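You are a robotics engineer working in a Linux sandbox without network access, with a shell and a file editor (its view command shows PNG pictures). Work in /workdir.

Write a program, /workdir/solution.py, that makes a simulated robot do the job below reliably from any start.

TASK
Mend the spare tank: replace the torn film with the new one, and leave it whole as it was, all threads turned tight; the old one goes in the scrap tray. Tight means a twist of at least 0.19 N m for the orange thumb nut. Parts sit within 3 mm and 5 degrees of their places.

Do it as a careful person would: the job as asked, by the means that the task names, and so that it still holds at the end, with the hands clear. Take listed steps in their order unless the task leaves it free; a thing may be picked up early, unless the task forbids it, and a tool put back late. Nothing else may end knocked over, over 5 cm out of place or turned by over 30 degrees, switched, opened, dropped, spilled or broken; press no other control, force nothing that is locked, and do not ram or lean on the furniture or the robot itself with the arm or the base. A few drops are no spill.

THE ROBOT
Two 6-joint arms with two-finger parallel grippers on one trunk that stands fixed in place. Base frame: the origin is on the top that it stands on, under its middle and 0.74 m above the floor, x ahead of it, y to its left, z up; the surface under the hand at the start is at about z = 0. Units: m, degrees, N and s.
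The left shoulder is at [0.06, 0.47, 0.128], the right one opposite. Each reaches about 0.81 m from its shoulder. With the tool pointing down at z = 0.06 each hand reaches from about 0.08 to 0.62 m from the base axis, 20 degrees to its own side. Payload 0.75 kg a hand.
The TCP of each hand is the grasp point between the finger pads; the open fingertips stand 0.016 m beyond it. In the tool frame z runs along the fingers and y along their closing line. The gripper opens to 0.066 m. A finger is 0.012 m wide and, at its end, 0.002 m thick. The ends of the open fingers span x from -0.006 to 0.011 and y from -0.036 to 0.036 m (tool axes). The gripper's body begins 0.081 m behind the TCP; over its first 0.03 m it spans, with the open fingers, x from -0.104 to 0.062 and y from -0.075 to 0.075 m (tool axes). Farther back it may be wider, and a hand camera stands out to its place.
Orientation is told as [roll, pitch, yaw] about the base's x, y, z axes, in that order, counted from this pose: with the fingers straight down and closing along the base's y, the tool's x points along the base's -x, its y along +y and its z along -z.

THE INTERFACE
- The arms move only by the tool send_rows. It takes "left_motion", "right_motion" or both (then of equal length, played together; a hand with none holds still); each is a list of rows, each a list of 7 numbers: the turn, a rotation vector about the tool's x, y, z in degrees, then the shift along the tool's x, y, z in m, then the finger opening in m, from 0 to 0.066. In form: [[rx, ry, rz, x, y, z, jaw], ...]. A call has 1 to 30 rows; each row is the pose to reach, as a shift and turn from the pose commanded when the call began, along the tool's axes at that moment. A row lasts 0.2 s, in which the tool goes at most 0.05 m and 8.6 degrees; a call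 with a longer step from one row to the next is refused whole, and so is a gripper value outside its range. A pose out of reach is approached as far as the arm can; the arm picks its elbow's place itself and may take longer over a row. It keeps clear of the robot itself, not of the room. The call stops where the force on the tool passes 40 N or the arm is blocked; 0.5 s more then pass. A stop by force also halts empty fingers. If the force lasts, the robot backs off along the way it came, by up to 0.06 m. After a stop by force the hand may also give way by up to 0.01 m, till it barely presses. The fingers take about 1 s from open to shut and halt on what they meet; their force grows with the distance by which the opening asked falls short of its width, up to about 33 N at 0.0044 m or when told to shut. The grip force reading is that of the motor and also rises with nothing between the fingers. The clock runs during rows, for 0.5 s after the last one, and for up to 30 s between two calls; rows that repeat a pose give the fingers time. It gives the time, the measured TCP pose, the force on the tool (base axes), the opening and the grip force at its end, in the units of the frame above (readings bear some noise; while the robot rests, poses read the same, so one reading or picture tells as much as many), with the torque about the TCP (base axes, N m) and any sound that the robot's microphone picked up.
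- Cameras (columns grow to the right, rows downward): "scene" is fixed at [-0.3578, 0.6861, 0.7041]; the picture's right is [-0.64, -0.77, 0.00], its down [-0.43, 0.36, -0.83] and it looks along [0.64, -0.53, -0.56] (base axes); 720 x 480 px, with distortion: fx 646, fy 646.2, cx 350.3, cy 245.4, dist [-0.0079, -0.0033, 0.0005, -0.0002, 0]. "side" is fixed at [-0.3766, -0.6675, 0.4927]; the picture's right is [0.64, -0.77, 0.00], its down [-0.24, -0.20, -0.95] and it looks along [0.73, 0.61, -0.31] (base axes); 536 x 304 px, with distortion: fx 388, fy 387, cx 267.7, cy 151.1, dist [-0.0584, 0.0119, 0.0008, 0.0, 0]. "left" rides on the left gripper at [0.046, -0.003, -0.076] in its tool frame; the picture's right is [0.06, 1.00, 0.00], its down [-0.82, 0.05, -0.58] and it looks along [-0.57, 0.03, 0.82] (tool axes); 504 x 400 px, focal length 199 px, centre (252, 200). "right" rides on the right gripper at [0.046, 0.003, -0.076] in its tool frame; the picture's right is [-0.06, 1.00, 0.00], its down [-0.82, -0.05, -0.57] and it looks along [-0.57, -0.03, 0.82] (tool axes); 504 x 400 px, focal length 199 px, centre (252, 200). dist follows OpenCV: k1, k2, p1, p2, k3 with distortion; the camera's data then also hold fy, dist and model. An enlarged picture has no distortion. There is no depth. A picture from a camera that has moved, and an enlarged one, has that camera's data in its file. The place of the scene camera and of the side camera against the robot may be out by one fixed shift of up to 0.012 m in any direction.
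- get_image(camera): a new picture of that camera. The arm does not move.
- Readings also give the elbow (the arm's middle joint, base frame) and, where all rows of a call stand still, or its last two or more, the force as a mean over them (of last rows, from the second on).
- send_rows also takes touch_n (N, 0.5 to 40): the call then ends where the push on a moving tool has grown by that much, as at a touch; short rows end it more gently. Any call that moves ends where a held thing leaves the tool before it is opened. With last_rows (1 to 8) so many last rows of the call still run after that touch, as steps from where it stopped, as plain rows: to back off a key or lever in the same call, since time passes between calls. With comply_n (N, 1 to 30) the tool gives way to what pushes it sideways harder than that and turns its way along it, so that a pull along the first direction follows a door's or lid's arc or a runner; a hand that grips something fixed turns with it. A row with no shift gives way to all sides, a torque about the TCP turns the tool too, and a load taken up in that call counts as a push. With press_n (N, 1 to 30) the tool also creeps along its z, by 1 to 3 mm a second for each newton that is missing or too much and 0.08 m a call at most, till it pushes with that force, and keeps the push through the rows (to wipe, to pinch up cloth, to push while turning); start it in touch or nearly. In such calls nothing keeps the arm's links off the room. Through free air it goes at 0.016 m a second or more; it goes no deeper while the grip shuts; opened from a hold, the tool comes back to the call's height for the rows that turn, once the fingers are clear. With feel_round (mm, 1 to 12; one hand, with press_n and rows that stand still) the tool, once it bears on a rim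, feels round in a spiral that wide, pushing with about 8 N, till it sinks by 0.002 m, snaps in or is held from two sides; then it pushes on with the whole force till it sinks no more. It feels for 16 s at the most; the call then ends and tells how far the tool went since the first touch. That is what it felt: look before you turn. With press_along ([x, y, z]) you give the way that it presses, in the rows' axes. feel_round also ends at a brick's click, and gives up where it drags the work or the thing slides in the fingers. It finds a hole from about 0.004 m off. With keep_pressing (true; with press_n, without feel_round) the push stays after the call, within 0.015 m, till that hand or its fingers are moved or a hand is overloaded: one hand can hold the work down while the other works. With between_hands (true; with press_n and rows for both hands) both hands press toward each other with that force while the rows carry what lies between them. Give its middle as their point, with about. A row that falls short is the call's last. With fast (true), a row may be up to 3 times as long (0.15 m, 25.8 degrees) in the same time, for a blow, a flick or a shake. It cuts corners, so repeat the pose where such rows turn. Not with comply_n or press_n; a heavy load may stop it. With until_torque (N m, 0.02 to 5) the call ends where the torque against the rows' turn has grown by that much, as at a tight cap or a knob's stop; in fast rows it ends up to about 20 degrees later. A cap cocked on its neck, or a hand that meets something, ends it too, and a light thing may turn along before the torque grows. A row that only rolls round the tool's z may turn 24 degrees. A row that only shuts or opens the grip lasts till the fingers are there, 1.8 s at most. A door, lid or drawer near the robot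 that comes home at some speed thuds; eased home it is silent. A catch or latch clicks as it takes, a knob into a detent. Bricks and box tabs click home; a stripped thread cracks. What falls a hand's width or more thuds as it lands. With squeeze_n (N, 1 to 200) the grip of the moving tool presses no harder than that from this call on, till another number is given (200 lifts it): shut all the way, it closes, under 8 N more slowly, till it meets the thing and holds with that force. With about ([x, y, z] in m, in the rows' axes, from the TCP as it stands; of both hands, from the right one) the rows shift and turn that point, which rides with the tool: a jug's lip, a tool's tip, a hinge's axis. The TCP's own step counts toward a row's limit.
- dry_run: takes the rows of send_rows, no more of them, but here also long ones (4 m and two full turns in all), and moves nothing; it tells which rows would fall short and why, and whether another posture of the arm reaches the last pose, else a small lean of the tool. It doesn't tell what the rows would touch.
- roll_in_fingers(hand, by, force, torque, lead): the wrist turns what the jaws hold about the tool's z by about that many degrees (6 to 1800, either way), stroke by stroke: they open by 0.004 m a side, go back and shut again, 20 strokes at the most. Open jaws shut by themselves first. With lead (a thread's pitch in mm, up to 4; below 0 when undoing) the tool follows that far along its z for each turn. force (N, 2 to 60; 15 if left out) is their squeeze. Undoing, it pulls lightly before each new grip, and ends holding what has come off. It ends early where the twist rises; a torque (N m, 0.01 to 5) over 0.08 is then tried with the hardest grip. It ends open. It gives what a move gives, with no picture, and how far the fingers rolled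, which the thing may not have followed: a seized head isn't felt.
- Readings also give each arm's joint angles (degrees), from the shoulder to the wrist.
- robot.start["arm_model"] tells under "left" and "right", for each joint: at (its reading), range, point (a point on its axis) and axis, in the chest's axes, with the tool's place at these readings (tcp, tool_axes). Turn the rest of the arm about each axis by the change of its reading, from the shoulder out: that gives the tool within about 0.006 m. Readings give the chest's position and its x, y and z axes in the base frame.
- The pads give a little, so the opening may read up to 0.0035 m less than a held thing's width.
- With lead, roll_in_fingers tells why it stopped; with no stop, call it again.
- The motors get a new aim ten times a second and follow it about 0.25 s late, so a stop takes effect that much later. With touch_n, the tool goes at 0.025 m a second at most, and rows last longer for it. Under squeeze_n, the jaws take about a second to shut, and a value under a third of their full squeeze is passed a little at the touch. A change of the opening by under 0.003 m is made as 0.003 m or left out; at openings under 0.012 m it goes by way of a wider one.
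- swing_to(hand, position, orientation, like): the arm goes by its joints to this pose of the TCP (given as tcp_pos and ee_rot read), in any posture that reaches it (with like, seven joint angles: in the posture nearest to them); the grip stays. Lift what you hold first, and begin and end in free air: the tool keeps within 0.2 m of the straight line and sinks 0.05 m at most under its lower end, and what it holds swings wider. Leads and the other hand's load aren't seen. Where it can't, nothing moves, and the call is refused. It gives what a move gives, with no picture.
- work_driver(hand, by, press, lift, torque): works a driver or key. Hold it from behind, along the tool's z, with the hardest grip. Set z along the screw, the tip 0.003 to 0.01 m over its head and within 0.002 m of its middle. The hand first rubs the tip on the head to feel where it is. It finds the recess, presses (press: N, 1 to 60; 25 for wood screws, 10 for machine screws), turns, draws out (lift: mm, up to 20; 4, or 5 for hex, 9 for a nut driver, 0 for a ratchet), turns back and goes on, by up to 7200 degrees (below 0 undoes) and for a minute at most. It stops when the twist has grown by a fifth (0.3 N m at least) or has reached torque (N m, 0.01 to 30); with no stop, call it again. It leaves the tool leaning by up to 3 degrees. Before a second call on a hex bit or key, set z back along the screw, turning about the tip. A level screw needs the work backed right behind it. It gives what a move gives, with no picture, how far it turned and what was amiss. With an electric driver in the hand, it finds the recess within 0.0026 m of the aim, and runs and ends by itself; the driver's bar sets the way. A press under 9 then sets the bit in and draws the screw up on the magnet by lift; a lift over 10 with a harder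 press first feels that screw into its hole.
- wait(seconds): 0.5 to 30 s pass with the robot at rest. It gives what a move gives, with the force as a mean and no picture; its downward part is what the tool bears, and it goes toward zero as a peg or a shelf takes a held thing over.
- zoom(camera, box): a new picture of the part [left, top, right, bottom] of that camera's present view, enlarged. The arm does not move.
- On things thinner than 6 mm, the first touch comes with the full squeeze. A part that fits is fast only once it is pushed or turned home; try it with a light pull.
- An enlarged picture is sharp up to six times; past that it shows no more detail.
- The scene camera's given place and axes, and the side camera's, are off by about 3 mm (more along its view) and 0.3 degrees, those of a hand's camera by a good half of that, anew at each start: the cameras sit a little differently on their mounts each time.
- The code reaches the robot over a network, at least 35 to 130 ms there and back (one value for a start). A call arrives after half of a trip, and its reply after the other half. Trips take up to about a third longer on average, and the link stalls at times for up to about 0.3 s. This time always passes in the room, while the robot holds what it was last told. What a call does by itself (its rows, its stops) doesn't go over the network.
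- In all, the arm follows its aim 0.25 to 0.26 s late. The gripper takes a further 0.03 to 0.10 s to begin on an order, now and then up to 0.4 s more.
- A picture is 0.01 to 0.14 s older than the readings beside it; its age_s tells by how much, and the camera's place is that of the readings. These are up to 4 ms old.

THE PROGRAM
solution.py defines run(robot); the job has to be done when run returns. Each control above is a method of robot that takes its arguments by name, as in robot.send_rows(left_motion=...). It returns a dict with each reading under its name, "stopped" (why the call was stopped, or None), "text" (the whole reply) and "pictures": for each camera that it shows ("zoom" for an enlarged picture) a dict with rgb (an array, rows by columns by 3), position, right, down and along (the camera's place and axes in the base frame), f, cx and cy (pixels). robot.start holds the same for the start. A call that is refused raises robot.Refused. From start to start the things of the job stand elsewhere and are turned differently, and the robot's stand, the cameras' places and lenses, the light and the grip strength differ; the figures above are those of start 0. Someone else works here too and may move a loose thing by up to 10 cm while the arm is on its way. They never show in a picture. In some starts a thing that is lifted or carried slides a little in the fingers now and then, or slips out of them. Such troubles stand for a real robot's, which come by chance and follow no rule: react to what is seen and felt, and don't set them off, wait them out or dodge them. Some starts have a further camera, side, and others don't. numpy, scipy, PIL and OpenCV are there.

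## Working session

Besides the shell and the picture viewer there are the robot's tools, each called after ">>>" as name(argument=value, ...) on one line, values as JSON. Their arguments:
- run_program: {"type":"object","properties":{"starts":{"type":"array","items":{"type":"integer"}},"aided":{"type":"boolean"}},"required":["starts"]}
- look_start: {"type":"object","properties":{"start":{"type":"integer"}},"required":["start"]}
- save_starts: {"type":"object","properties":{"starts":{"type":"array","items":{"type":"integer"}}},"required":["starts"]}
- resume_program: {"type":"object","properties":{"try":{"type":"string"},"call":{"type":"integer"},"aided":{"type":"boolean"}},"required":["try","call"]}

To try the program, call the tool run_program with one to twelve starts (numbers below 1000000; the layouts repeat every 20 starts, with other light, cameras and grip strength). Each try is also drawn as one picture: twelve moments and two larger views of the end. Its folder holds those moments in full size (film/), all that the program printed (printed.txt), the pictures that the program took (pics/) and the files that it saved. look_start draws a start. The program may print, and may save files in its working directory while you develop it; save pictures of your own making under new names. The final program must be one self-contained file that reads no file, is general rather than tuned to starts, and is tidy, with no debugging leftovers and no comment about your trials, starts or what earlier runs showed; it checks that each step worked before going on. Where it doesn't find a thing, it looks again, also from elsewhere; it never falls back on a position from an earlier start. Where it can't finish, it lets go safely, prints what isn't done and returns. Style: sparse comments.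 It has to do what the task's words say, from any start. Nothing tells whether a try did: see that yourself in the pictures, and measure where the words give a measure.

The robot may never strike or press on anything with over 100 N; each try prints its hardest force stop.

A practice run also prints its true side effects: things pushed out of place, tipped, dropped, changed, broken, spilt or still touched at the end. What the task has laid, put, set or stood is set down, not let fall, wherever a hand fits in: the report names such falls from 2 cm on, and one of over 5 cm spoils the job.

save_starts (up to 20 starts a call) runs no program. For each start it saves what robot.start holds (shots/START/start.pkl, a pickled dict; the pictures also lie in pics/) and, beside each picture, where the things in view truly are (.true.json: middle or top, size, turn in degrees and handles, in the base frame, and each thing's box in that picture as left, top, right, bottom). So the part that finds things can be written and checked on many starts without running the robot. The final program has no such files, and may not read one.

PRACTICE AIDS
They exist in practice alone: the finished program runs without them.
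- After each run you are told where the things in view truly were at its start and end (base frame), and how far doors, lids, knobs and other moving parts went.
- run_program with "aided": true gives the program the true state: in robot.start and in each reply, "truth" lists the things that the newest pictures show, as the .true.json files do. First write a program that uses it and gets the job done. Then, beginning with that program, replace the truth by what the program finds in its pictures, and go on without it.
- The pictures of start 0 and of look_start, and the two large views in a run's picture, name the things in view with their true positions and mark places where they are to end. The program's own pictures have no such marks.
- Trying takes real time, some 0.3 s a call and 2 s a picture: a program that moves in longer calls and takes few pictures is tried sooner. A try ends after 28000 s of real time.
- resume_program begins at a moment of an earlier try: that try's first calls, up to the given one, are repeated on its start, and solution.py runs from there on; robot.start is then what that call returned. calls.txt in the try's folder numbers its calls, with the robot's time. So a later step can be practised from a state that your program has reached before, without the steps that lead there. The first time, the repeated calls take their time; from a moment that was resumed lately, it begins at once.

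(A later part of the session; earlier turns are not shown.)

```bash
cd /workdir; python3 dev/final.py; wc -l solution.py; awk 'length>120' solution.py | wc -l; grep -n "truth\|open(\|pickle\|debug" solution.py | head -20
```

```text
unused []
undefined set()
1769 lines; longest 120 ; over 120: 0 ; over 130: 0
1768 solution.py
0
```

>>> run_program(starts=[400,401,402,403,404,405,406,407,408,409,410,411])

```text
start 400: the program ran to its end; ended at 1427 s after 671 calls; force stops 1, the hardest at 42 N; side effects: none; picture: runs/031_start400/film.png
truly, at the start (base frame, m): new film middle [0.47, -0.322, 0.01], turned 95.0 degrees; red gasket middle [0.24, 0.06, 0.021], turned -90.0 degrees; black tank rim middle [0.24, 0.06, 0.025], turned -90.0 degrees; orange thumb nut middle [0.191, 0.136, 0.042], turned -90.0 degrees; orange thumb nut middle [0.192, -0.015, 0.042], turned -90.0 degrees; orange thumb nut middle [0.288, 0.136, 0.042], turned -90.0 degrees; orange thumb nut middle [0.289, -0.015, 0.042], turned -90.0 degrees; torn film middle [0.24, 0.06, 0.018], turned -90.0 degrees; scrap top [0.365, 0.43, 0.004], turned -90.0 degrees; leaflet middle [0.449, 0.053, 0.133], turned -87.0 degrees; steel bottom plate middle [0.24, 0.06, 0.024], turned -90.0 degrees; wooden rest middle [0.35, -0.28, 0.004], turned -90.0 degrees; scrap tray middle [0.365, 0.43, 0.015], turned -90.0 degrees
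truly, at the end (base frame, m): new film middle [0.47, -0.322, 0.01], turned 95.0 degrees; red gasket middle [-0.098, 0.248, 0.029], turned -89.0 degrees; black tank rim middle [-0.097, 0.249, 0.01], turned -89.0 degrees; orange thumb nut middle [0.215, 0.306, 0.008], turned -98.0 degrees; orange thumb nut middle [0.145, -0.113, 0.008], turned -100.0 degrees; orange thumb nut middle [0.152, 0.249, 0.008], turned -131.0 degrees; orange thumb nut middle [0.288, -0.112, 0.008], turned -110.0 degrees; torn film middle [0.323, 0.4, 0.03], turned 61.0 degrees; scrap top [0.354, 0.426, 0.004], turned -90.0 degrees; scrap tray middle [0.354, 0.426, 0.015], turned -90.0 degrees; wooden rest middle [0.35, -0.28, 0.004], turned -90.0 degrees; steel bottom plate middle [0.24, 0.061, 0.024], turned -90.0 degrees; leaflet middle [0.449, 0.053, 0.133], turned -87.0 degrees
Trying again: the rim slipped out of the fingers.
Trying again: the tray was not found.
Trying again: the tray was not found.
Trying again: the tray was not found.
Trying again: the tray was not found.
Trying again: the torn film is not where it was set down.
Trying again: the tray was not found.
Trying again: the tray was not found.
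Trying again: the tray was not found.
Trying again: the tray was not found.
Trying again: the left arm was stopped: stopped in row 4 (left hand): the force on the tool passed its limit at 42 N (the readings are from after the stop); the commanded pose is now the measured one.
Trying again: the tray was not found.
Trying again: the tray was not found.
Stopped: the torn film keeps getting away. Not done: scrapping the torn film, laying the new film, putting the gasket back, putting the rim back, tightening the nuts, clearing the hands.

start 401: the program ran to its end; ended at 1350 s after 730 calls; force stops 0; side effects: none; picture: runs/031_start401/film.png
truly, at the start (base frame, m): new film middle [0.369, -0.35, 0.016], turned -167.0 degrees; red gasket middle [0.24, 0.01, 0.021], turned -90.0 degrees; black tank rim middle [0.24, 0.01, 0.025], turned -90.0 degrees; orange thumb nut middle [0.191, 0.086, 0.042], turned -90.0 degrees; orange thumb nut middle [0.191, -0.065, 0.042], turned -90.0 degrees; orange thumb nut middle [0.288, 0.086, 0.042], turned -90.0 degrees; orange thumb nut middle [0.288, -0.065, 0.042], turned -90.0 degrees; torn film middle [0.24, 0.01, 0.018], turned -90.0 degrees; scrap top [0.365, 0.38, 0.004], turned -90.0 degrees; wooden rest middle [0.35, -0.33, 0.004], turned -90.0 degrees; leaflet middle [0.496, -0.011, 0.133], turned -94.0 degrees; steel bottom plate middle [0.24, 0.01, 0.024], turned -90.0 degrees; scrap tray middle [0.365, 0.38, 0.015], turned -90.0 degrees
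truly, at the end (base frame, m): new film middle [0.24, 0.01, 0.018], turned -90.0 degrees; red gasket middle [0.24, 0.011, 0.021], turned -90.0 degrees; black tank rim middle [0.239, 0.01, 0.025], turned -90.0 degrees; orange thumb nut middle [0.192, 0.086, 0.042], turned -153.0 degrees; orange thumb nut middle [0.191, -0.065, 0.042], turned -104.0 degrees; orange thumb nut middle [0.289, 0.085, 0.042], turned -106.0 degrees; orange thumb nut middle [0.288, -0.066, 0.042], turned -111.0 degrees; torn film middle [0.368, 0.378, 0.014], turned -90.0 degrees; scrap top [0.365, 0.38, 0.004], turned -90.0 degrees; wooden rest middle [0.35, -0.33, 0.004], turned -90.0 degrees; scrap tray middle [0.365, 0.38, 0.015], turned -90.0 degrees; steel bottom plate middle [0.24, 0.01, 0.024], turned -90.0 degrees
Trying again: something is in the way of the torn film.
Trying again: the rim is not where it was.
The tank is mended and the torn film lies in the scrap tray.

start 402: the program ran to its end; ended at 1440 s after 837 calls; force stops 0; side effects: none; picture: runs/031_start402/film.png
truly, at the start (base frame, m): new film middle [0.195, -0.148, 0.014], turned 61.0 degrees; red gasket middle [0.19, 0.11, 0.021], turned -90.0 degrees; black tank rim middle [0.19, 0.11, 0.025], turned -90.0 degrees; orange thumb nut middle [0.141, 0.186, 0.042], turned -90.0 degrees; orange thumb nut middle [0.141, 0.035, 0.042], turned -90.0 degrees; orange thumb nut middle [0.238, 0.186, 0.042], turned -90.0 degrees; orange thumb nut middle [0.238, 0.035, 0.042], turned -90.0 degrees; torn film middle [0.19, 0.11, 0.018], turned -90.0 degrees; scrap top [0.315, 0.48, 0.004], turned -90.0 degrees; leaflet middle [0.424, 0.083, 0.133], turned -87.0 degrees; scrap tray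 middle [0.315, 0.48, 0.015], turned -90.0 degrees; steel bottom plate middle [0.19, 0.11, 0.024], turned -90.0 degrees; wooden rest middle [0.3, -0.23, 0.004], turned -90.0 degrees
truly, at the end (base frame, m): new film middle [0.19, 0.111, 0.018], turned 90.0 degrees; red gasket middle [0.19, 0.111, 0.021], turned -90.0 degrees; black tank rim middle [0.189, 0.111, 0.025], turned -90.0 degrees; orange thumb nut middle [0.142, 0.186, 0.042], turned -141.0 degrees; orange thumb nut middle [0.142, 0.035, 0.042], turned -140.0 degrees; orange thumb nut middle [0.239, 0.186, 0.042], turned -59.0 degrees; orange thumb nut middle [0.239, 0.035, 0.042], turned -139.0 degrees; torn film middle [0.313, 0.48, 0.014], turned -90.0 degrees; scrap top [0.315, 0.48, 0.004], turned -90.0 degrees; wooden rest middle [0.3, -0.23, 0.004], turned -90.0 degrees; scrap tray middle [0.315, 0.48, 0.015], turned -90.0 degrees; steel bottom plate middle [0.19, 0.111, 0.024], turned -90.0 degrees; leaflet middle [0.424, 0.083, 0.133], turned -87.0 degrees
The tank is mended and the torn film lies in the scrap tray.

start 403: the program ran to its end; ended at 1439 s after 768 calls; force stops 0; side effects: none; picture: runs/031_start403/film.png
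truly, at the start (base frame, m): new film middle [0.084, -0.252, 0.015], turned 10.0 degrees; red gasket middle [0.14, 0.01, 0.021], turned -90.0 degrees; black tank rim middle [0.14, 0.01, 0.025], turned -90.0 degrees; orange thumb nut middle [0.091, 0.086, 0.042], turned -90.0 degrees; orange thumb nut middle [0.091, -0.065, 0.042], turned -90.0 degrees; orange thumb nut middle [0.188, 0.086, 0.042], turned -90.0 degrees; orange thumb nut middle [0.188, -0.065, 0.042], turned -90.0 degrees; torn film middle [0.14, 0.01, 0.018], turned -90.0 degrees; scrap top [0.265, 0.38, 0.004], turned -90.0 degrees; leaflet middle [0.387, 0.001, 0.133], turned -93.0 degrees; steel bottom plate middle [0.14, 0.01, 0.024], turned -90.0 degrees; scrap tray middle [0.265, 0.38, 0.015], turned -90.0 degrees; wooden rest middle [0.185, -0.3, 0.004], turned -86.0 degrees
truly, at the end (base frame, m): new film middle [0.141, 0.01, 0.018], turned -90.0 degrees; red gasket middle [0.139, 0.01, 0.021], turned -91.0 degrees; black tank rim middle [0.14, 0.01, 0.025], turned -90.0 degrees; orange thumb nut middle [0.092, 0.086, 0.042], turned -49.0 degrees; orange thumb nut middle [0.091, -0.065, 0.042], turned 8.0 degrees; orange thumb nut middle [0.189, 0.085, 0.042], turned -91.0 degrees; orange thumb nut middle [0.188, -0.066, 0.042], turned -164.0 degrees; torn film middle [0.263, 0.377, 0.014], turned -91.0 degrees; scrap top [0.265, 0.38, 0.004], turned -90.0 degrees; wooden rest middle [0.185, -0.3, 0.004], turned -86.0 degrees; scrap tray middle [0.265, 0.38, 0.015], turned -90.0 degrees; steel bottom plate middle [0.14, 0.01, 0.024], turned -90.0 degrees; leaflet middle [0.387, 0.001, 0.133], turned -93.0 degrees
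The tank is mended and the torn film lies in the scrap tray.

start 404: the program ran to its end; ended at 1411 s after 793 calls; force stops 0; side effects: none; picture: runs/031_start404/film.png
truly, at the start (base frame, m): new film middle [0.258, -0.429, 0.017], turned 95.0 degrees; red gasket middle [0.14, 0.01, 0.021], turned -90.0 degrees; black tank rim middle [0.14, 0.01, 0.025], turned -90.0 degrees; orange thumb nut middle [0.091, 0.086, 0.042], turned -90.0 degrees; orange thumb nut middle [0.091, -0.065, 0.042], turned -90.0 degrees; orange thumb nut middle [0.188, 0.086, 0.042], turned -90.0 degrees; orange thumb nut middle [0.188, -0.065, 0.042], turned -90.0 degrees; torn film middle [0.14, 0.01, 0.018], turned -90.0 degrees; scrap top [0.265, 0.38, 0.004], turned -90.0 degrees; leaflet middle [0.379, -0.01, 0.133], turned -94.0 degrees; wooden rest middle [0.25, -0.33, 0.004], turned -90.0 degrees; steel bottom plate middle [0.14, 0.01, 0.024], turned -90.0 degrees; scrap tray middle [0.265, 0.38, 0.015], turned -90.0 degrees
truly, at the end (base frame, m): new film middle [0.141, 0.011, 0.018], turned 90.0 degrees; red gasket middle [0.14, 0.011, 0.021], turned -90.0 degrees; black tank rim middle [0.139, 0.01, 0.025], turned -90.0 degrees; orange thumb nut middle [0.092, 0.086, 0.042], turned 119.0 degrees; orange thumb nut middle [0.091, -0.065, 0.042], turned -49.0 degrees; orange thumb nut middle [0.189, 0.085, 0.042], turned -107.0 degrees; orange thumb nut middle [0.188, -0.066, 0.042], turned 154.0 degrees; torn film middle [0.264, 0.379, 0.014], turned -91.0 degrees; scrap top [0.265, 0.38, 0.004], turned -90.0 degrees; wooden rest middle [0.25, -0.33, 0.004], turned -90.0 degrees; scrap tray middle [0.265, 0.38, 0.015], turned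 -90.0 degrees; leaflet middle [0.379, -0.01, 0.133], turned -94.0 degrees; steel bottom plate middle [0.14, 0.01, 0.024], turned -90.0 degrees
Trying again: the nut is not where it was.
The tank is mended and the torn film lies in the scrap tray.

start 405: the program ran to its end; ended at 1470 s after 772 calls; force stops 0; side effects: none; picture: runs/031_start405/film.png
truly, at the start (base frame, m): new film middle [0.051, -0.244, 0.01], turned 167.0 degrees; red gasket middle [0.14, -0.04, 0.021], turned -90.0 degrees; black tank rim middle [0.14, -0.04, 0.025], turned -90.0 degrees; orange thumb nut middle [0.091, 0.036, 0.042], turned -90.0 degrees; orange thumb nut middle [0.091, -0.115, 0.042], turned -90.0 degrees; orange thumb nut middle [0.188, 0.036, 0.042], turned -90.0 degrees; orange thumb nut middle [0.188, -0.115, 0.042], turned -90.0 degrees; torn film middle [0.14, -0.04, 0.018], turned -90.0 degrees; scrap top [0.265, 0.33, 0.004], turned -90.0 degrees; leaflet middle [0.401, -0.053, 0.133], turned -93.0 degrees; wooden rest middle [0.25, -0.38, 0.004], turned -90.0 degrees; steel bottom plate middle [0.14, -0.04, 0.024], turned -90.0 degrees; scrap tray middle [0.265, 0.33, 0.015], turned -90.0 degrees
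truly, at the end (base frame, m): new film middle [0.14, -0.041, 0.018], turned 89.0 degrees; red gasket middle [0.139, -0.04, 0.021], turned -90.0 degrees; black tank rim middle [0.139, -0.04, 0.025], turned -91.0 degrees; orange thumb nut middle [0.092, 0.036, 0.042], turned 115.0 degrees; orange thumb nut middle [0.091, -0.115, 0.042], turned -109.0 degrees; orange thumb nut middle [0.189, 0.035, 0.042], turned -106.0 degrees; orange thumb nut middle [0.188, -0.116, 0.042], turned -127.0 degrees; torn film middle [0.268, 0.329, 0.014], turned -90.0 degrees; scrap top [0.265, 0.33, 0.004], turned -90.0 degrees; scrap tray middle [0.265, 0.33, 0.015], turned -90.0 degrees; wooden rest middle [0.25, -0.38, 0.004], turned -90.0 degrees; steel bottom plate middle [0.14, -0.04, 0.024], turned -90.0 degrees; leaflet middle [0.401, -0.053, 0.133], turned -93.0 degrees
The tank is mended and the torn film lies in the scrap tray.

start 406: the program ran to its end; ended at 1418 s after 784 calls; force stops 0; side effects: none; picture: runs/031_start406/film.png
truly, at the start (base frame, m): new film middle [0.049, -0.204, 0.01], turned 10.0 degrees; red gasket middle [0.14, 0.06, 0.021], turned -90.0 degrees; black tank rim middle [0.14, 0.06, 0.025], turned -90.0 degrees; orange thumb nut middle [0.091, 0.136, 0.042], turned -90.0 degrees; orange thumb nut middle [0.092, -0.015, 0.042], turned -90.0 degrees; orange thumb nut middle [0.188, 0.136, 0.042], turned -90.0 degrees; orange thumb nut middle [0.189, -0.015, 0.042], turned -90.0 degrees; torn film middle [0.14, 0.06, 0.018], turned -90.0 degrees; scrap top [0.265, 0.43, 0.004], turned -90.0 degrees; leaflet middle [0.393, 0.063, 0.133], turned -93.0 degrees; steel bottom plate middle [0.14, 0.06, 0.024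], turned -90.0 degrees; wooden rest middle [0.25, -0.28, 0.004], turned -90.0 degrees; scrap tray middle [0.265, 0.43, 0.015], turned -90.0 degrees
truly, at the end (base frame, m): new film middle [0.139, 0.06, 0.018], turned -90.0 degrees; red gasket middle [0.14, 0.061, 0.021], turned -91.0 degrees; black tank rim middle [0.139, 0.061, 0.025], turned -90.0 degrees; orange thumb nut middle [0.092, 0.136, 0.042], turned 147.0 degrees; orange thumb nut middle [0.091, -0.015, 0.042], turned 164.0 degrees; orange thumb nut middle [0.189, 0.136, 0.042], turned -83.0 degrees; orange thumb nut middle [0.188, -0.015, 0.042], turned -156.0 degrees; torn film middle [0.261, 0.429, 0.014], turned -91.0 degrees; scrap top [0.265, 0.43, 0.004], turned -90.0 degrees; wooden rest middle [0.25, -0.28, 0.004], turned -90.0 degrees; scrap tray middle [0.265, 0.43, 0.015], turned -90.0 degrees; leaflet middle [0.393, 0.063, 0.133], turned -93.0 degrees; steel bottom plate middle [0.14, 0.06, 0.024], turned -90.0 degrees
The tank is mended and the torn film lies in the scrap tray.

start 407: the program ran to its end; ended at 1301 s after 714 calls; force stops 0; side effects: none; picture: runs/031_start407/film.png
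truly, at the start (base frame, m): new film middle [0.288, -0.283, 0.018], turned -75.0 degrees; red gasket middle [0.24, 0.11, 0.021], turned -90.0 degrees; black tank rim middle [0.24, 0.11, 0.025], turned -90.0 degrees; orange thumb nut middle [0.191, 0.186, 0.042], turned -90.0 degrees; orange thumb nut middle [0.191, 0.035, 0.042], turned -90.0 degrees; orange thumb nut middle [0.288, 0.186, 0.042], turned -90.0 degrees; orange thumb nut middle [0.288, 0.035, 0.042], turned -90.0 degrees; torn film middle [0.24, 0.11, 0.018], turned -90.0 degrees; scrap top [0.365, 0.48, 0.004], turned -90.0 degrees; steel bottom plate middle [0.24, 0.11, 0.024], turned -90.0 degrees; leaflet middle [0.463, 0.113, 0.133], turned -91.0 degrees; scrap tray middle [0.365, 0.48, 0.015], turned -90.0 degrees; wooden rest middle [0.324, -0.296, 0.004], turned -109.0 degrees
truly, at the end (base frame, m): new film middle [0.24, 0.11, 0.018], turned -90.0 degrees; red gasket middle [0.24, 0.111, 0.021], turned -90.0 degrees; black tank rim middle [0.239, 0.111, 0.025], turned -90.0 degrees; orange thumb nut middle [0.191, 0.186, 0.042], turned -145.0 degrees; orange thumb nut middle [0.191, 0.035, 0.042], turned -145.0 degrees; orange thumb nut middle [0.288, 0.186, 0.042], turned -158.0 degrees; orange thumb nut middle [0.288, 0.035, 0.042], turned -84.0 degrees; torn film middle [0.366, 0.476, 0.014], turned -91.0 degrees; scrap top [0.365, 0.48, 0.004], turned -90.0 degrees; wooden rest middle [0.324, -0.296, 0.004], turned -109.0 degrees; scrap tray middle [0.365, 0.48, 0.015], turned -90.0 degrees; steel bottom plate middle [0.239, 0.111, 0.024], turned -90.0 degrees; leaflet middle [0.463, 0.113, 0.133], turned -91.0 degrees
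Trying again: the torn film slipped out of the fingers.
The tank is mended and the torn film lies in the scrap tray.

start 408: the program ran to its end; ended at 1426 s after 774 calls; force stops 0; side effects: none; picture: runs/031_start408/film.png
truly, at the start (base frame, m): new film middle [0.264, -0.312, 0.015], turned -25.0 degrees; red gasket middle [0.14, 0.11, 0.021], turned -90.0 degrees; black tank rim middle [0.14, 0.11, 0.025], turned -90.0 degrees; orange thumb nut middle [0.091, 0.186, 0.042], turned -90.0 degrees; orange thumb nut middle [0.091, 0.035, 0.042], turned -90.0 degrees; orange thumb nut middle [0.188, 0.186, 0.042], turned -90.0 degrees; orange thumb nut middle [0.188, 0.035, 0.042], turned -90.0 degrees; torn film middle [0.14, 0.11, 0.018], turned -90.0 degrees; scrap top [0.265, 0.48, 0.004], turned -90.0 degrees; leaflet middle [0.383, 0.105, 0.133], turned -90.0 degrees; steel bottom plate middle [0.14, 0.11, 0.024], turned -90.0 degrees; scrap tray middle [0.265, 0.48, 0.015], turned -90.0 degrees; wooden rest middle [0.183, -0.256, 0.004], turned -93.0 degrees
truly, at the end (base frame, m): new film middle [0.14, 0.111, 0.018], turned -90.0 degrees; red gasket middle [0.14, 0.11, 0.021], turned -90.0 degrees; black tank rim middle [0.141, 0.11, 0.025], turned -90.0 degrees; orange thumb nut middle [0.092, 0.186, 0.042], turned -170.0 degrees; orange thumb nut middle [0.092, 0.035, 0.042], turned -154.0 degrees; orange thumb nut middle [0.189, 0.186, 0.042], turned -138.0 degrees; orange thumb nut middle [0.189, 0.035, 0.042], turned -91.0 degrees; torn film middle [0.268, 0.478, 0.014], turned -90.0 degrees; scrap top [0.265, 0.48, 0.004], turned -90.0 degrees; wooden rest middle [0.183, -0.256, 0.004], turned -93.0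 degrees; scrap tray middle [0.265, 0.48, 0.015], turned -90.0 degrees; leaflet middle [0.383, 0.105, 0.133], turned -90.0 degrees; steel bottom plate middle [0.14, 0.111, 0.024], turned -90.0 degrees
Trying again: the rim slipped out of the fingers.
The tank is mended and the torn film lies in the scrap tray.

start 409: the program ran to its end; ended at 1550 s after 897 calls; force stops 0; side effects: none; picture: runs/031_start409/film.png
truly, at the start (base frame, m): new film middle [0.103, -0.219, 0.01], turned -11.0 degrees; red gasket middle [0.14, 0.06, 0.021], turned -90.0 degrees; black tank rim middle [0.14, 0.06, 0.025], turned -90.0 degrees; orange thumb nut middle [0.091, 0.136, 0.042], turned -90.0 degrees; orange thumb nut middle [0.092, -0.015, 0.042], turned -90.0 degrees; orange thumb nut middle [0.188, 0.136, 0.042], turned -90.0 degrees; orange thumb nut middle [0.189, -0.015, 0.042], turned -90.0 degrees; torn film middle [0.14, 0.06, 0.018], turned -90.0 degrees; scrap top [0.265, 0.43, 0.004], turned -90.0 degrees; leaflet middle [0.354, 0.039, 0.133], turned -89.0 degrees; steel bottom plate middle [0.14, 0.06, 0.024], turned -90.0 degrees; scrap tray middle [0.265, 0.43, 0.015], turned -90.0 degrees; wooden rest middle [0.25, -0.28, 0.004], turned -90.0 degrees
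truly, at the end (base frame, m): new film middle [0.139, 0.059, 0.018], turned -90.0 degrees; red gasket middle [0.141, 0.059, 0.021], turned -90.0 degrees; black tank rim middle [0.14, 0.059, 0.025], turned -90.0 degrees; orange thumb nut middle [0.092, 0.136, 0.042], turned -149.0 degrees; orange thumb nut middle [0.091, -0.015, 0.042], turned -156.0 degrees; orange thumb nut middle [0.189, 0.135, 0.042], turned -123.0 degrees; orange thumb nut middle [0.188, -0.016, 0.042], turned 5.0 degrees; torn film middle [0.266, 0.429, 0.014], turned -90.0 degrees; scrap top [0.265, 0.43, 0.004], turned -90.0 degrees; wooden rest middle [0.25, -0.28, 0.004], turned -90.0 degrees; scrap tray middle [0.265, 0.43, 0.015], turned -90.0 degrees; steel bottom plate middle [0.14, 0.06, 0.024], turned -90.0 degrees; leaflet middle [0.354, 0.039, 0.133], turned -89.0 degrees
Trying again: the rim is not where it was.
Trying again: the nut slipped out of the fingers.
The tank is mended and the torn film lies in the scrap tray.

start 410: the program ran to its end; ended at 1369 s after 717 calls; force stops 0; side effects: none; picture: runs/031_start410/film.png
truly, at the start (base frame, m): new film middle [0.366, -0.274, 0.018], turned 106.0 degrees; red gasket middle [0.24, 0.06, 0.021], turned -90.0 degrees; black tank rim middle [0.24, 0.06, 0.025], turned -90.0 degrees; orange thumb nut middle [0.191, 0.136, 0.042], turned -90.0 degrees; orange thumb nut middle [0.192, -0.015, 0.042], turned -90.0 degrees; orange thumb nut middle [0.288, 0.136, 0.042], turned -90.0 degrees; orange thumb nut middle [0.289, -0.015, 0.042], turned -90.0 degrees; torn film middle [0.24, 0.06, 0.018], turned -90.0 degrees; scrap top [0.365, 0.43, 0.004], turned -90.0 degrees; leaflet middle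 [0.444, 0.068, 0.133], turned -91.0 degrees; steel bottom plate middle [0.24, 0.06, 0.024], turned -90.0 degrees; scrap tray middle [0.365, 0.43, 0.015], turned -90.0 degrees; wooden rest middle [0.322, -0.277, 0.004], turned -83.0 degrees
truly, at the end (base frame, m): new film middle [0.24, 0.061, 0.018], turned 90.0 degrees; red gasket middle [0.24, 0.06, 0.021], turned -90.0 degrees; black tank rim middle [0.24, 0.06, 0.025], turned -90.0 degrees; orange thumb nut middle [0.192, 0.136, 0.042], turned -44.0 degrees; orange thumb nut middle [0.191, -0.015, 0.042], turned -110.0 degrees; orange thumb nut middle [0.289, 0.135, 0.042], turned 42.0 degrees; orange thumb nut middle [0.288, -0.016, 0.042], turned -87.0 degrees; torn film middle [0.368, 0.429, 0.014], turned -90.0 degrees; scrap top [0.365, 0.43, 0.004], turned -90.0 degrees; wooden rest middle [0.322, -0.277, 0.004], turned -83.0 degrees; scrap tray middle [0.365, 0.43, 0.015], turned -90.0 degrees; steel bottom plate middle [0.24, 0.06, 0.024], turned -90.0 degrees; leaflet middle [0.444, 0.068, 0.133], turned -91.0 degrees
Trying again: the torn film slipped out of the fingers.
Trying again: the fingers missed the nut.
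The tank is mended and the torn film lies in the scrap tray.

start 411: the program ran to its end; ended at 1375 s after 779 calls; force stops 0; side effects: none; picture: runs/031_start411/film.png
truly, at the start (base frame, m): new film middle [0.144, -0.212, 0.01], turned 172.0 degrees; red gasket middle [0.24, 0.06, 0.021], turned -90.0 degrees; black tank rim middle [0.24, 0.06, 0.025], turned -90.0 degrees; orange thumb nut middle [0.191, 0.136, 0.042], turned -90.0 degrees; orange thumb nut middle [0.191, -0.015, 0.042], turned -90.0 degrees; orange thumb nut middle [0.288, 0.136, 0.042], turned -90.0 degrees; orange thumb nut middle [0.288, -0.015, 0.042], turned -90.0 degrees; torn film middle [0.24, 0.06, 0.018], turned -90.0 degrees; scrap top [0.365, 0.43, 0.004], turned -90.0 degrees; leaflet middle [0.503, 0.06, 0.133], turned -90.0 degrees; steel bottom plate middle [0.24, 0.06, 0.024], turned -90.0 degrees; scrap tray middle [0.365, 0.43, 0.015], turned -90.0 degrees; wooden rest middle [0.35, -0.28, 0.004], turned -90.0 degrees
truly, at the end (base frame, m): new film middle [0.24, 0.061, 0.018], turned 90.0 degrees; red gasket middle [0.24, 0.061, 0.021], turned -90.0 degrees; black tank rim middle [0.241, 0.059, 0.025], turned -90.0 degrees; orange thumb nut middle [0.191, 0.136, 0.042], turned -84.0 degrees; orange thumb nut middle [0.191, -0.015, 0.042], turned -101.0 degrees; orange thumb nut middle [0.288, 0.135, 0.042], turned -75.0 degrees; orange thumb nut middle [0.288, -0.016, 0.042], turned -146.0 degrees; torn film middle [0.366, 0.431, 0.014], turned -89.0 degrees; scrap top [0.365, 0.43, 0.004], turned -90.0 degrees; wooden rest middle [0.35, -0.28, 0.004], turned -90.0 degrees; scrap tray middle [0.365, 0.43, 0.015], turned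 -90.0 degrees; steel bottom plate middle [0.24, 0.06, 0.024], turned -90.0 degrees; leaflet middle [0.503, 0.06, 0.133], turned -90.0 degrees
The tank is mended and the torn film lies in the scrap tray.
```

```bash
cd /workdir; ls runs/031_start400 runs/031_start400/pics | head -40; ls runs/031_start400/pics | wc -l; cat runs/031_start400/printed.txt; grep -n "tray" solution.py
```

```text
runs/031_start400:
calls.txt
film
film.png
pics
printed.txt
solution.py

runs/031_start400/pics:
000_left.json
000_left.png
000_right.json
000_right.png
000_scene.json
000_scene.png
000_side.json
000_side.png
003_zoom.json
003_zoom.png
007_zoom.json
007_zoom.png
008_scene.json
008_scene.png
009_side.json
009_side.png
011_left.json
011_left.png
012_left.json
012_left.png
015_left.json
015_left.png
016_left.json
016_left.png
017_scene.json
017_scene.png
018_side.json
018_side.png
019_left.json
019_left.png
020_right.json
450
Trying again: the rim slipped out of the fingers.
Trying again: the tray was not found.
Trying again: the tray was not found.
Trying again: the tray was not found.
Trying again: the tray was not found.
Trying again: the torn film is not where it was set down.
Trying again: the tray was not found.
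Trying again: the tray was not found.
Trying again: the tray was not found.
Trying again: the tray was not found.
Trying again: the left arm was stopped: stopped in row 4 (left hand): the force on the tool passed its limit at 42 N (the readings are from after the stop); the commanded pose is now the measured one.
Trying again: the tray was not found.
Trying again: the tray was not found.
Stopped: the torn film keeps getting away. Not done: scrapping the torn film, laying the new film, putting the gasket back, putting the rim back, tightening the nuts, clearing the hands.
999:        self.new, self.tray = Part('new film', NEW_FILM, np.eye(4)), Part('tray', TRAY, np.eye(4))
1155:        if part is self.tray:
1201:        nut, height = part.shape is NUT, 0.27 if part is self.tray else 0.22
1202:        floors = (0.0,) if part is self.tray or part not in self.loose else (0.0, 0.022, 0.045)
1227:            elif part is self.tray:
1726:                ('scrapping the torn film', lambda: self.bring(self.old, self.tray, flat(0, 0, 0.004), self.set_down)),
1735:        self.find(self.tray)
1768:    print('The tank is mended and the torn film lies in the scrap tray.')
```

View /workdir/runs/031_start400/film.png

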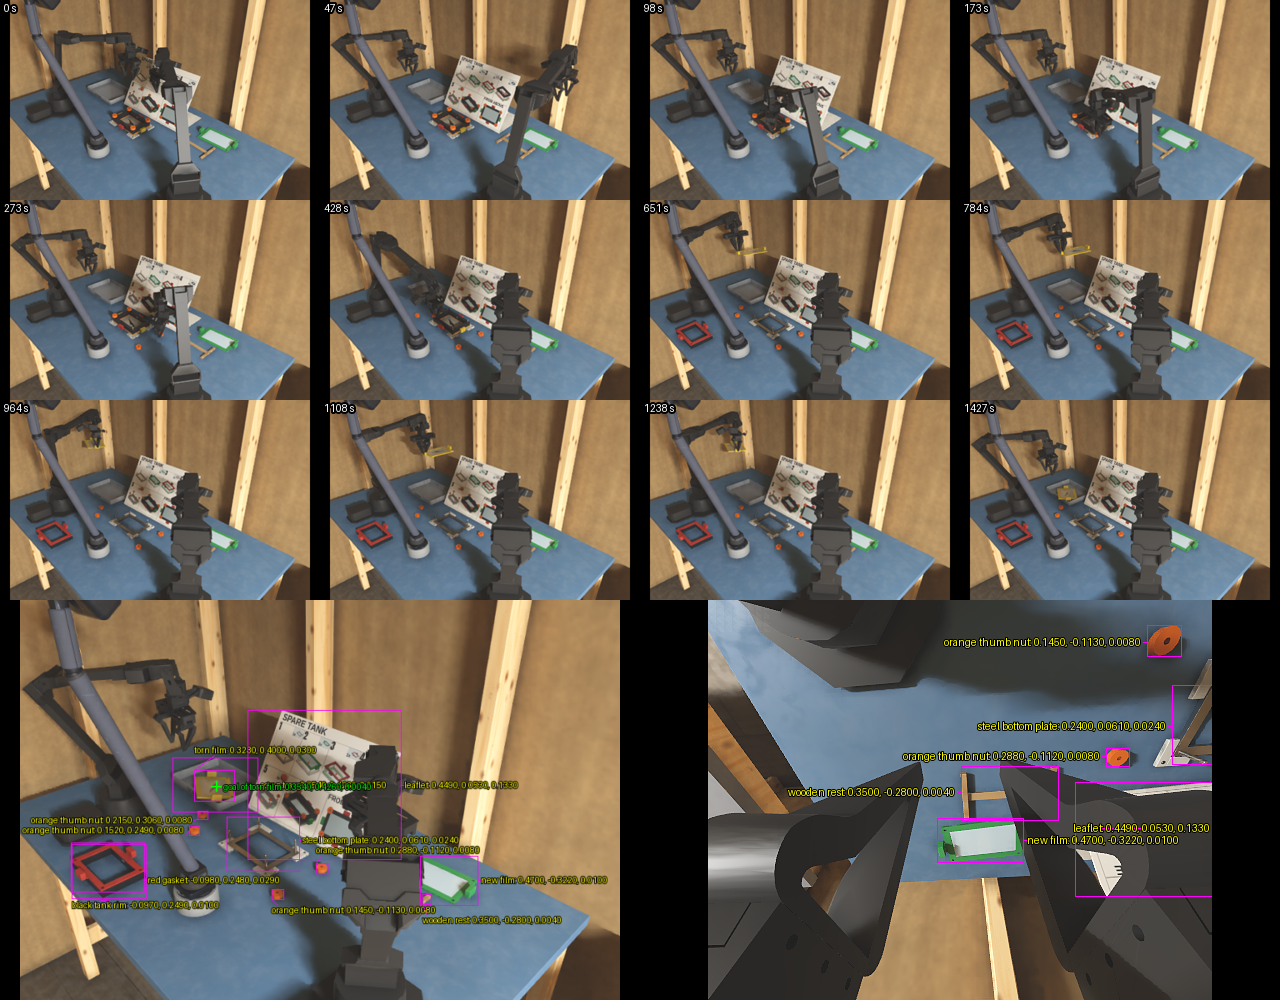

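```bash
cd /workdir; sed -n 975,1300p solution.py
```

```text
    if standing and not fixed and fit.share(*standing) < 0.7:
        found = fit.motion(parts.index(standing[0]))
        nudged = [{standing[0]: pose(turn(z=angle) @ (0.004, 0, 0)) @ found} for angle in range(0, 360, 60)]
        fit = max(fit, *(Fit([view], parts, (3, 2, 1, 1), arm, first) for first in nudged), key=Fit.count)
    return fit


class Failure(Exception):
    """A step could not be done."""


class Bench:
    """The things and where they are; the stops that hold the tank are the landmark for all cameras."""

    def __init__(self, robot):
        self.arms = [Arm(robot, 'left'), Arm(robot, 'right')]
        self.cameras = [Camera(robot, name) for name in ('scene', 'side') if name in robot.start['pictures']]
        self.room, self.ready = Room(), []
        self.stops = Part('stops', STOPS, np.eye(4))
        self.plate = Part('plate', PLATE, np.eye(4), (0.5, 0.5, 0.02, 0.02, 0.02, 0.3))
        self.old = Part('torn film', OLD_FILM, flat(0, 0, 0.008), SEATED)
        self.gasket = Part('gasket', GASKET, flat(0, 0, 0.012), SEATED)
        self.rim = Part('rim', RIM, flat(0, 0, 0.015), SEATED)
        self.nuts = [Part('nut', NUT, flat(x, y, 0.035), (0.5, 0.5, 0.2, 0.1, 0.1, 0.1)) for x, y, _ in STUDS]
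        self.new, self.tray = Part('new film', NEW_FILM, np.eye(4)), Part('tray', TRAY, np.eye(4))
        self.tank = [self.stops, self.plate, self.old, self.gasket, self.rim, *self.nuts]
        self.table, self.loose = Part('table', GROUND, np.eye(4)), []

    def nearest(self, T):
        return min(self.arms, key=lambda arm: norm(T[:2, 3] - arm.chain.points[0, :2]))

    def check(self, arm, stopped):
        if arm.held and arm.opening < EMPTY:
            raise Failure(f'the {arm.held.name} slipped out of the fingers')
        if stopped:
            raise Failure(f'the {arm.side} arm was stopped: {stopped}')

    def rise(self, arm):
        by = HOVER - arm.T[2, 3]
        if arm.held:
            by = max(by, HOVER - 0.022 - arm.held.lowest())
        if by > 0.01:
            self.check(arm, arm.move(raised(arm.T, by), step=0.015))

    def travel(self, arm, goal, jaw=None):
        self.rise(arm)
        way = self.room.route(arm, goal)
        if not way:
            raise Failure(f'the {arm.side} arm has no clear way')
        for T in way:
            self.check(arm, arm.move(T, jaw))

    def park(self, arm):
        goal = down(0.2, arm.sign * 0.35, 0.23)
        if arm.miss(goal) > 0.03:
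            self.travel(arm, goal)

    def use(self, arm):
        """Clear the other arm away; a hand's first look is at the tank, which shows how far its readings are off."""
        self.park(self.arms[arm is self.arms[0]])
        if arm not in self.ready:
            self.ready.append(arm)
            for height in (0.2, 0.13):
                self.travel(arm, self.stops.T @ down(0.01, arm.sign * 0.07, height), WIDE)
                if not self.sight(arm, *self.tank):
                    raise Failure(f'the {arm.side} hand does not see the tank')
                self.room.add_table(arm.look())
            if not arm.calibrated:
                arm.calibrate()

    def sight(self, arm, *sought, box=None, least=0.33):
        """Look with the hand's camera and fit all that it should see; tells whether the sought things show there."""
        view, standing = arm.look(box), [p for p in sought if p is not arm.held]
        loose = [p for p in self.loose if p in sought or p is arm.held or norm((p.T - sought[0].T)[:3, 3]) < 0.08]
        if arm.held:
            axes = block_diag(arm.T[:3, :3], arm.T[:3, :3])
            arm.held.cov = axes @ np.diag(np.square(GRIPS[arm.held.shape].play)) @ axes.T
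        at_tank = bool(standing) and standing[0] in self.tank
        fit = register(view, arm, self.tank + loose, standing, at_tank)
        # The glossy rim shows some edges wherever it is laid, so alone it counts only if it fits closely.
        marks = [p for p in self.tank if p is not self.rim]
        if fit.share(*marks) < 0.15 and at_tank:
            arm.cov = arm.cov + np.diag([200, 200, 16, 1, 1, 4])
            fit = max(fit, register(view, arm, self.tank + loose, self.tank, True), key=Fit.count)
            by_rim = self.rim in self.tank and fit.count(self.rim) > 100 and fit.share(self.rim) > 0.65
            if fit.share(*marks) < 0.25 and not by_rim:
                return False
        elif fit.share(*marks) < 0.15 and fit.count(*self.tank):
            fit = register(view, arm, loose, standing, False)
        seen = fit.count(*sought) >= 20 and fit.share(*sought) > (0.42 if fit.count(*sought) < 100 else least)
        if seen:
            fit.accept()
        return seen

    def lookouts(self, near):
        """Pictures from above the table, the nearest to the given pose first."""
        poses = [down(x, y, 0.29) for x in (0.36, 0.2) for y in (-0.45, -0.2, 0.2, 0.45)]
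        poses += [down(0.06, s * 0.24, 0.29, -s * 90) for s in (-1, 1)] + [down(0.44, s * 0.35, 0.27) for s in (-1, 1)]
        for T in sorted(poses, key=lambda T: norm((T - near)[:2, 3])):
            arm = self.nearest(T)
            if not any(a.held for a in self.arms) and self.room.ease(arm, [T]) > 0.01 and self.room.route(arm, T):
                self.park(self.arms[arm is self.arms[0]])
                self.travel(arm, T, WIDE)
                view = arm.look()
                self.room.add_table(view)
                yield view

    def survey(self):
        """Find the tank, the leaflet and the bare table."""
        for arm in self.arms:
            x, y, z = arm.T[:3, 3]
            self.check(arm, arm.move(down(min(x, 0.2), y, max(z, 0.25))))
            self.park(arm)
            arm.calibrate()
        views = {camera: [camera.first, camera.look()] for camera in self.cameras}
        fixed = [view for pair in views.values() for view in pair]
        bodies = [(p.shape, p.T) for p in self.tank]
        for view in chain(fixed, self.lookouts(flat(0.25, 0))):
            score, T = spot([view], bodies, [ORANGE, RED, YELLOW], (0.25, 0), (0.3, 0.35), range(-30, 31, 6), 1)[0]
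            if score > 0.42:
                break
        else:
            raise Failure('the tank was not found')
        arm = self.nearest(T)
        self.shift(T)
        arm.cov[:2, :2], arm.cov[5, 5] = np.eye(2) * 300, 16
        self.use(arm)
        back = flat(*(arm.raw - arm.T)[:2, 3])
        self.shift(back)
        arm.correct(back)
        for camera, pair in views.items():
            first = {camera: search(pair[0], self.tank, self.tank, 0.04, 0.003)}
            fit = Fit(pair[:1], self.tank, (8, 4, 3), camera, first)
            if fit.share(*self.tank) > 0.4:
                camera.correct(inv(fit.motion(-1)))
                for view in pair:
                    view.move(camera.motion)
        for view in fixed:
            self.room.add_table(view)
        self.find_leaflet(fixed)

    def shift(self, motion):
        for part in self.tank:
            part.T = motion @ part.T

    def disturb(self):
        """Allow for the play of the tank in its stops and of its layers on the studs."""
        for part in self.tank[1:]:
            part.loosen((0.6, 0.6, 0, 0, 0, 0.4))

    def find_leaflet(self, views):
        foot, more = [(LEAFLET_FOOT, np.eye(4))], self.lookouts(self.stops.T @ flat(0.2, 0))
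        for _ in range(4):
            score, T = spot(views, foot, [WHITE], (0.4, 0), (0.25, 0.3), range(-20, 21, 2), 1, True)[0]
            trials = [Part('leaflet', LEAFLET, T @ flat(0, dy) @ LEAFLET_SLOPE, (15, 25, 0.1, 0.1, 0.1, 3))
                      for dy in (0, -0.04, 0.04, -0.08, 0.08)]
            fit = max((Fit(views, [trial], (25, 12, 6, 3)) for trial in trials), key=lambda fit: fit.matched[0])
            if score > 0.15 and fit.share(*fit.parts) > 0.35:
                leaflet = fit.parts[0]
                leaflet.T = fit.motion(0) @ leaflet.T
                self.room.leaflet = leaflet
                table_end = PLAN[0, :, 0][self.room.bare.sum(0) > 25].max(initial=0)
                self.room.wall = max(leaflet.T[0, 3] + 0.2, table_end + 0.01)
                return
            views = views + list(islice(more, 2))

    def others(self, part):
        return [p for p in self.tank + self.loose if p is not part]

    def candidates(self, view, part, near, within, floors=(0.0,)):
        """Places in the picture that may be the part, the likeliest first: [(likeness, pose), ...]."""
        for thing in (self.room.leaflet, *(arm.held for arm in self.arms)):
            if thing:
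                view.hide(thing.shape, thing.T)
        body, colour = [(part.shape, np.eye(4))], COLOURS[part.shape]
        if part.shape is NUT:
            for twin in self.others(part):
                if twin.shape is NUT:
                    view.hide(NUT, twin.T)
            return [(score, T) for score, T in spot([view], body, [colour], near, within, [0]) if score > 0.25]
        if part is self.tray:
            view.hide(KEEP_CLEAR, self.stops.T)
        found = []
        for floor in floors:
            for score, T in spot([view], body, [colour], near, within, range(-90, 90, 6), 2, colour >= BLACK, floor):
                if score > 0.17:
                    likeness, T = best_fits(view, part, [T], (10, 10, 5, 2, 2, 4), (25, 15, 8, 4, 2))[0]
                    found.append((likeness * min(1, 2 * score), T))
        return sorted(found, key=SCORE, reverse=True)

    def find(self, part):
        """Look for a loose thing, in the fixed cameras and then from above, and make sure of it from close by."""
        known = part in self.loose
        if known and self.confirm(part, part.T):
            return
        at_hand = [camera.look() for camera in self.cameras] + [arm.look() for arm in self.arms]
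        tried = []
        for views in chain([at_hand], ([view] for view in self.lookouts(part.T))):
            found = [c for view in views for c in self.candidates(view, part, (0.2, 0), (0.45, 0.68))
                     if self.room.on_table(part.shape, c[1])]
            found.sort(key=lambda c: known * norm((c[1] - part.T)[:2, 3]) - c[0])
            for likeness, T in found[:3]:
                if likeness > 0.2 and sum(norm((T - other)[:2, 3]) < 0.04 for other in tried) < 1 + (likeness > 0.5):
                    tried.append(T)
                    if self.confirm(part, T):
                        self.loose += [part] * (not known)
                        return
        raise Failure(f'the {part.name} was not found')

    def go_over(self, T, height, about_face):
        """Bring a hand's camera over a place, with the least turn or facing the other way; gives that arm, or None."""
        arm = next((arm for arm in self.arms if arm.held), self.nearest(T))
        load = arm.held and (arm.held.shape, arm.hold)
        least = tool_yaw(arm.T) + wrap(yaw_of(T) - tool_yaw(arm.T), 180)
        yaws = least + np.array((180, 90, 270, 0) if about_face else (0, 180, 90, 270))
        for back, yaw, z in product((0.04 if load else 0.012, 0.08), yaws, (height, 0.29)):
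            goal = down(*T[:2, 3], z, yaw) @ flat(back, 0)
            if self.room.ease(arm, [goal], load) > 0.015:
                self.use(arm)
                if self.room.route(arm, goal):
                    self.travel(arm, goal, None if load else WIDE)
                    return arm
        return None

    def confirm(self, part, T):
        """Look from above for the part near a pose, and take its pose in all six ways from there."""
        nut, height = part.shape is NUT, 0.27 if part is self.tray else 0.22
        floors = (0.0,) if part is self.tray or part not in self.loose else (0.0, 0.022, 0.045)
        likeness, about_face = 0.0, False
        for _ in range(4):
            arm = self.go_over(T, height, about_face)
            if not arm:
                break
            if norm((T - self.stops.T)[:2, 3]) < 0.22:
                self.sight(arm, *self.tank)
            view, before = arm.look(), T
            if not arm.held:
                self.room.add_table(view)
            found = self.candidates(view, part, T[:2, 3], (0.14, 0.14), floors)
            if not found and about_face:
                return False
            # Glare can wash a thing out, but not from both sides.
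            about_face = not found
            if about_face:
                continue
            T = found[0][1]
            if nut and height > 0.2:
                T, height = flat(*self.nut_guesses(view, part, T)[0][:2, 3]), 0.115
                continue
            if nut:
                middle = np.clip(view.project(apply(T, KNOB)), 42, view.size - 43)
                likeness, T = self.nut_pose(arm.look(np.r_[middle - 42, middle + 42]), part, T)
            elif part is self.tray:
                guesses = [T @ flat(x, y) for x, y in product((0, -0.02, 0.02), repeat=2)]
                likeness, T = best_fits(view, part, guesses, (10, 10, 3, 1, 1, 4), (15, 8, 4, 2))[0]
            else:
                likeness, T = frame_pose(view, part, [T for _, T in found[:2]])
            if likeness > 0.7 or norm((T - before)[:2, 3]) < 0.02 and not 0.25 < likeness < SURE:
                break
            about_face = likeness < SURE
        if likeness > SURE:
            part.set(T @ flat(0, 0, 0, 180 * (abs(wrap(yaw_of(T) - yaw_of(part.T))) > 90)), (3, 3, 3, 2, 2, 2))
        return likeness > SURE

    def nut_guesses(self, view, nut, T):
        """The ways in which a nut can rest on whatever lies in its line of sight."""
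        ray = apply(T, KNOB) - view.eye
        bodies = [(p.shape, p.T) for p in self.others(nut) + [self.table]]
        guesses = []
        for tilt, step in ((0, 360), (180, 360), (34, 45), (90, 20)):
            eye = view.eye - apply(nut_resting(tilt), KNOB)
            foot = eye + cast(eye, ray[None], bodies)[0][0] * ray
            guesses += [flat(*foot, yaw) @ nut_resting(tilt) for yaw in range(0, 360, step)]
        return guesses

    def nut_pose(self, view, nut, T):
        """The likeness and the pose of a nut in a close-up."""
        orange = colour_scores(view.smooth)[..., ORANGE]
        pixels, knob = np.indices(orange.shape)[::-1].transpose(1, 2, 0), apply(T, KNOB)
        middle, depth = view.project(knob), view.depth(knob)
        for _ in range(4):
            weight = orange * (np.linalg.norm(pixels - middle, axis=2) < 0.018 * view.f / depth) + 1e-9
            middle = (pixels * weight[..., None]).sum((0, 1)) / weight.sum()
        guesses = self.nut_guesses(view, nut, pose(view.eye + depth * view.rays(middle) - KNOB))
        found = best_fits(view, nut, guesses, (5, 5, 4, 6, 6, 15), (5, 3, 2))
        around = [Part(p.name, p.shape, p.T) for p in self.others(nut) if norm((p.T - T)[:2, 3]) < 0.13]
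        likeness, T = best_fits(view, nut, [T for _, T in found[:5]], (3, 3, 2, 4, 4, 10), (2, 2, 1, 1), around)[0]
        return likeness * all(norm((p.T - T)[:3, 3]) > 0.018 for p in around if p.shape is NUT), T


# ---------------------------------------------------------------- handling

STUD_TOP, NUT_FREE, NUT_HOME = 0.048, 0.0407, 0.035
CLOSE_UP = (168, 70, 336, 233)
LEAN, CRAMPED = 37, 3.0


def holes(part):
    return np.zeros((1, 3)) if part.shape is NUT else STUDS


def toppled(part):
    return part.shape is NUT and tilt_of(part.T) > 15


def regrips(part):
    """The holds on a thing, each with the pose to set it down in; a leaning hand turns a toppled nut upward."""
    if not toppled(part):
        return [(hold, np.eye(4)) for hold in GRIPS[part.shape].holds]
    tilt, found = tilt_of(part.T), []
    headings = np.degrees(np.arctan2(part.T[1, 2], part.T[0, 2])) + np.arange(0, 360, 30 if tilt > 165 else 360)
    for heading, lean, yaw in product(headings, (LEAN, LEAN / 2, 0), (0, 180)):
        frame = flat(*apply(part.T, KNOB), heading)
        tool = frame @ pose(rotation=turn(y=lean)) @ down(0, 0, 0.011, yaw)
        tool = raised(tool, max(0.0, part.lowest() + 0.002 - apply(tool, blades(0.04))[:, 2].min()))
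        by = min(tilt, lean + LEAN) * (tilt - lean - LEAN < 108)
        rest = Part(part.name, NUT, pose(rotation=turn(y=-by)) @ inv(frame) @ part.T)
        found.append((inv(part.T) @ tool, raised(rest.T, -rest.lowest())))
    return found


class Planner(Bench):
    """Chooses arms, holds and places."""

    def __init__(self, robot):
        super().__init__(robot)
```

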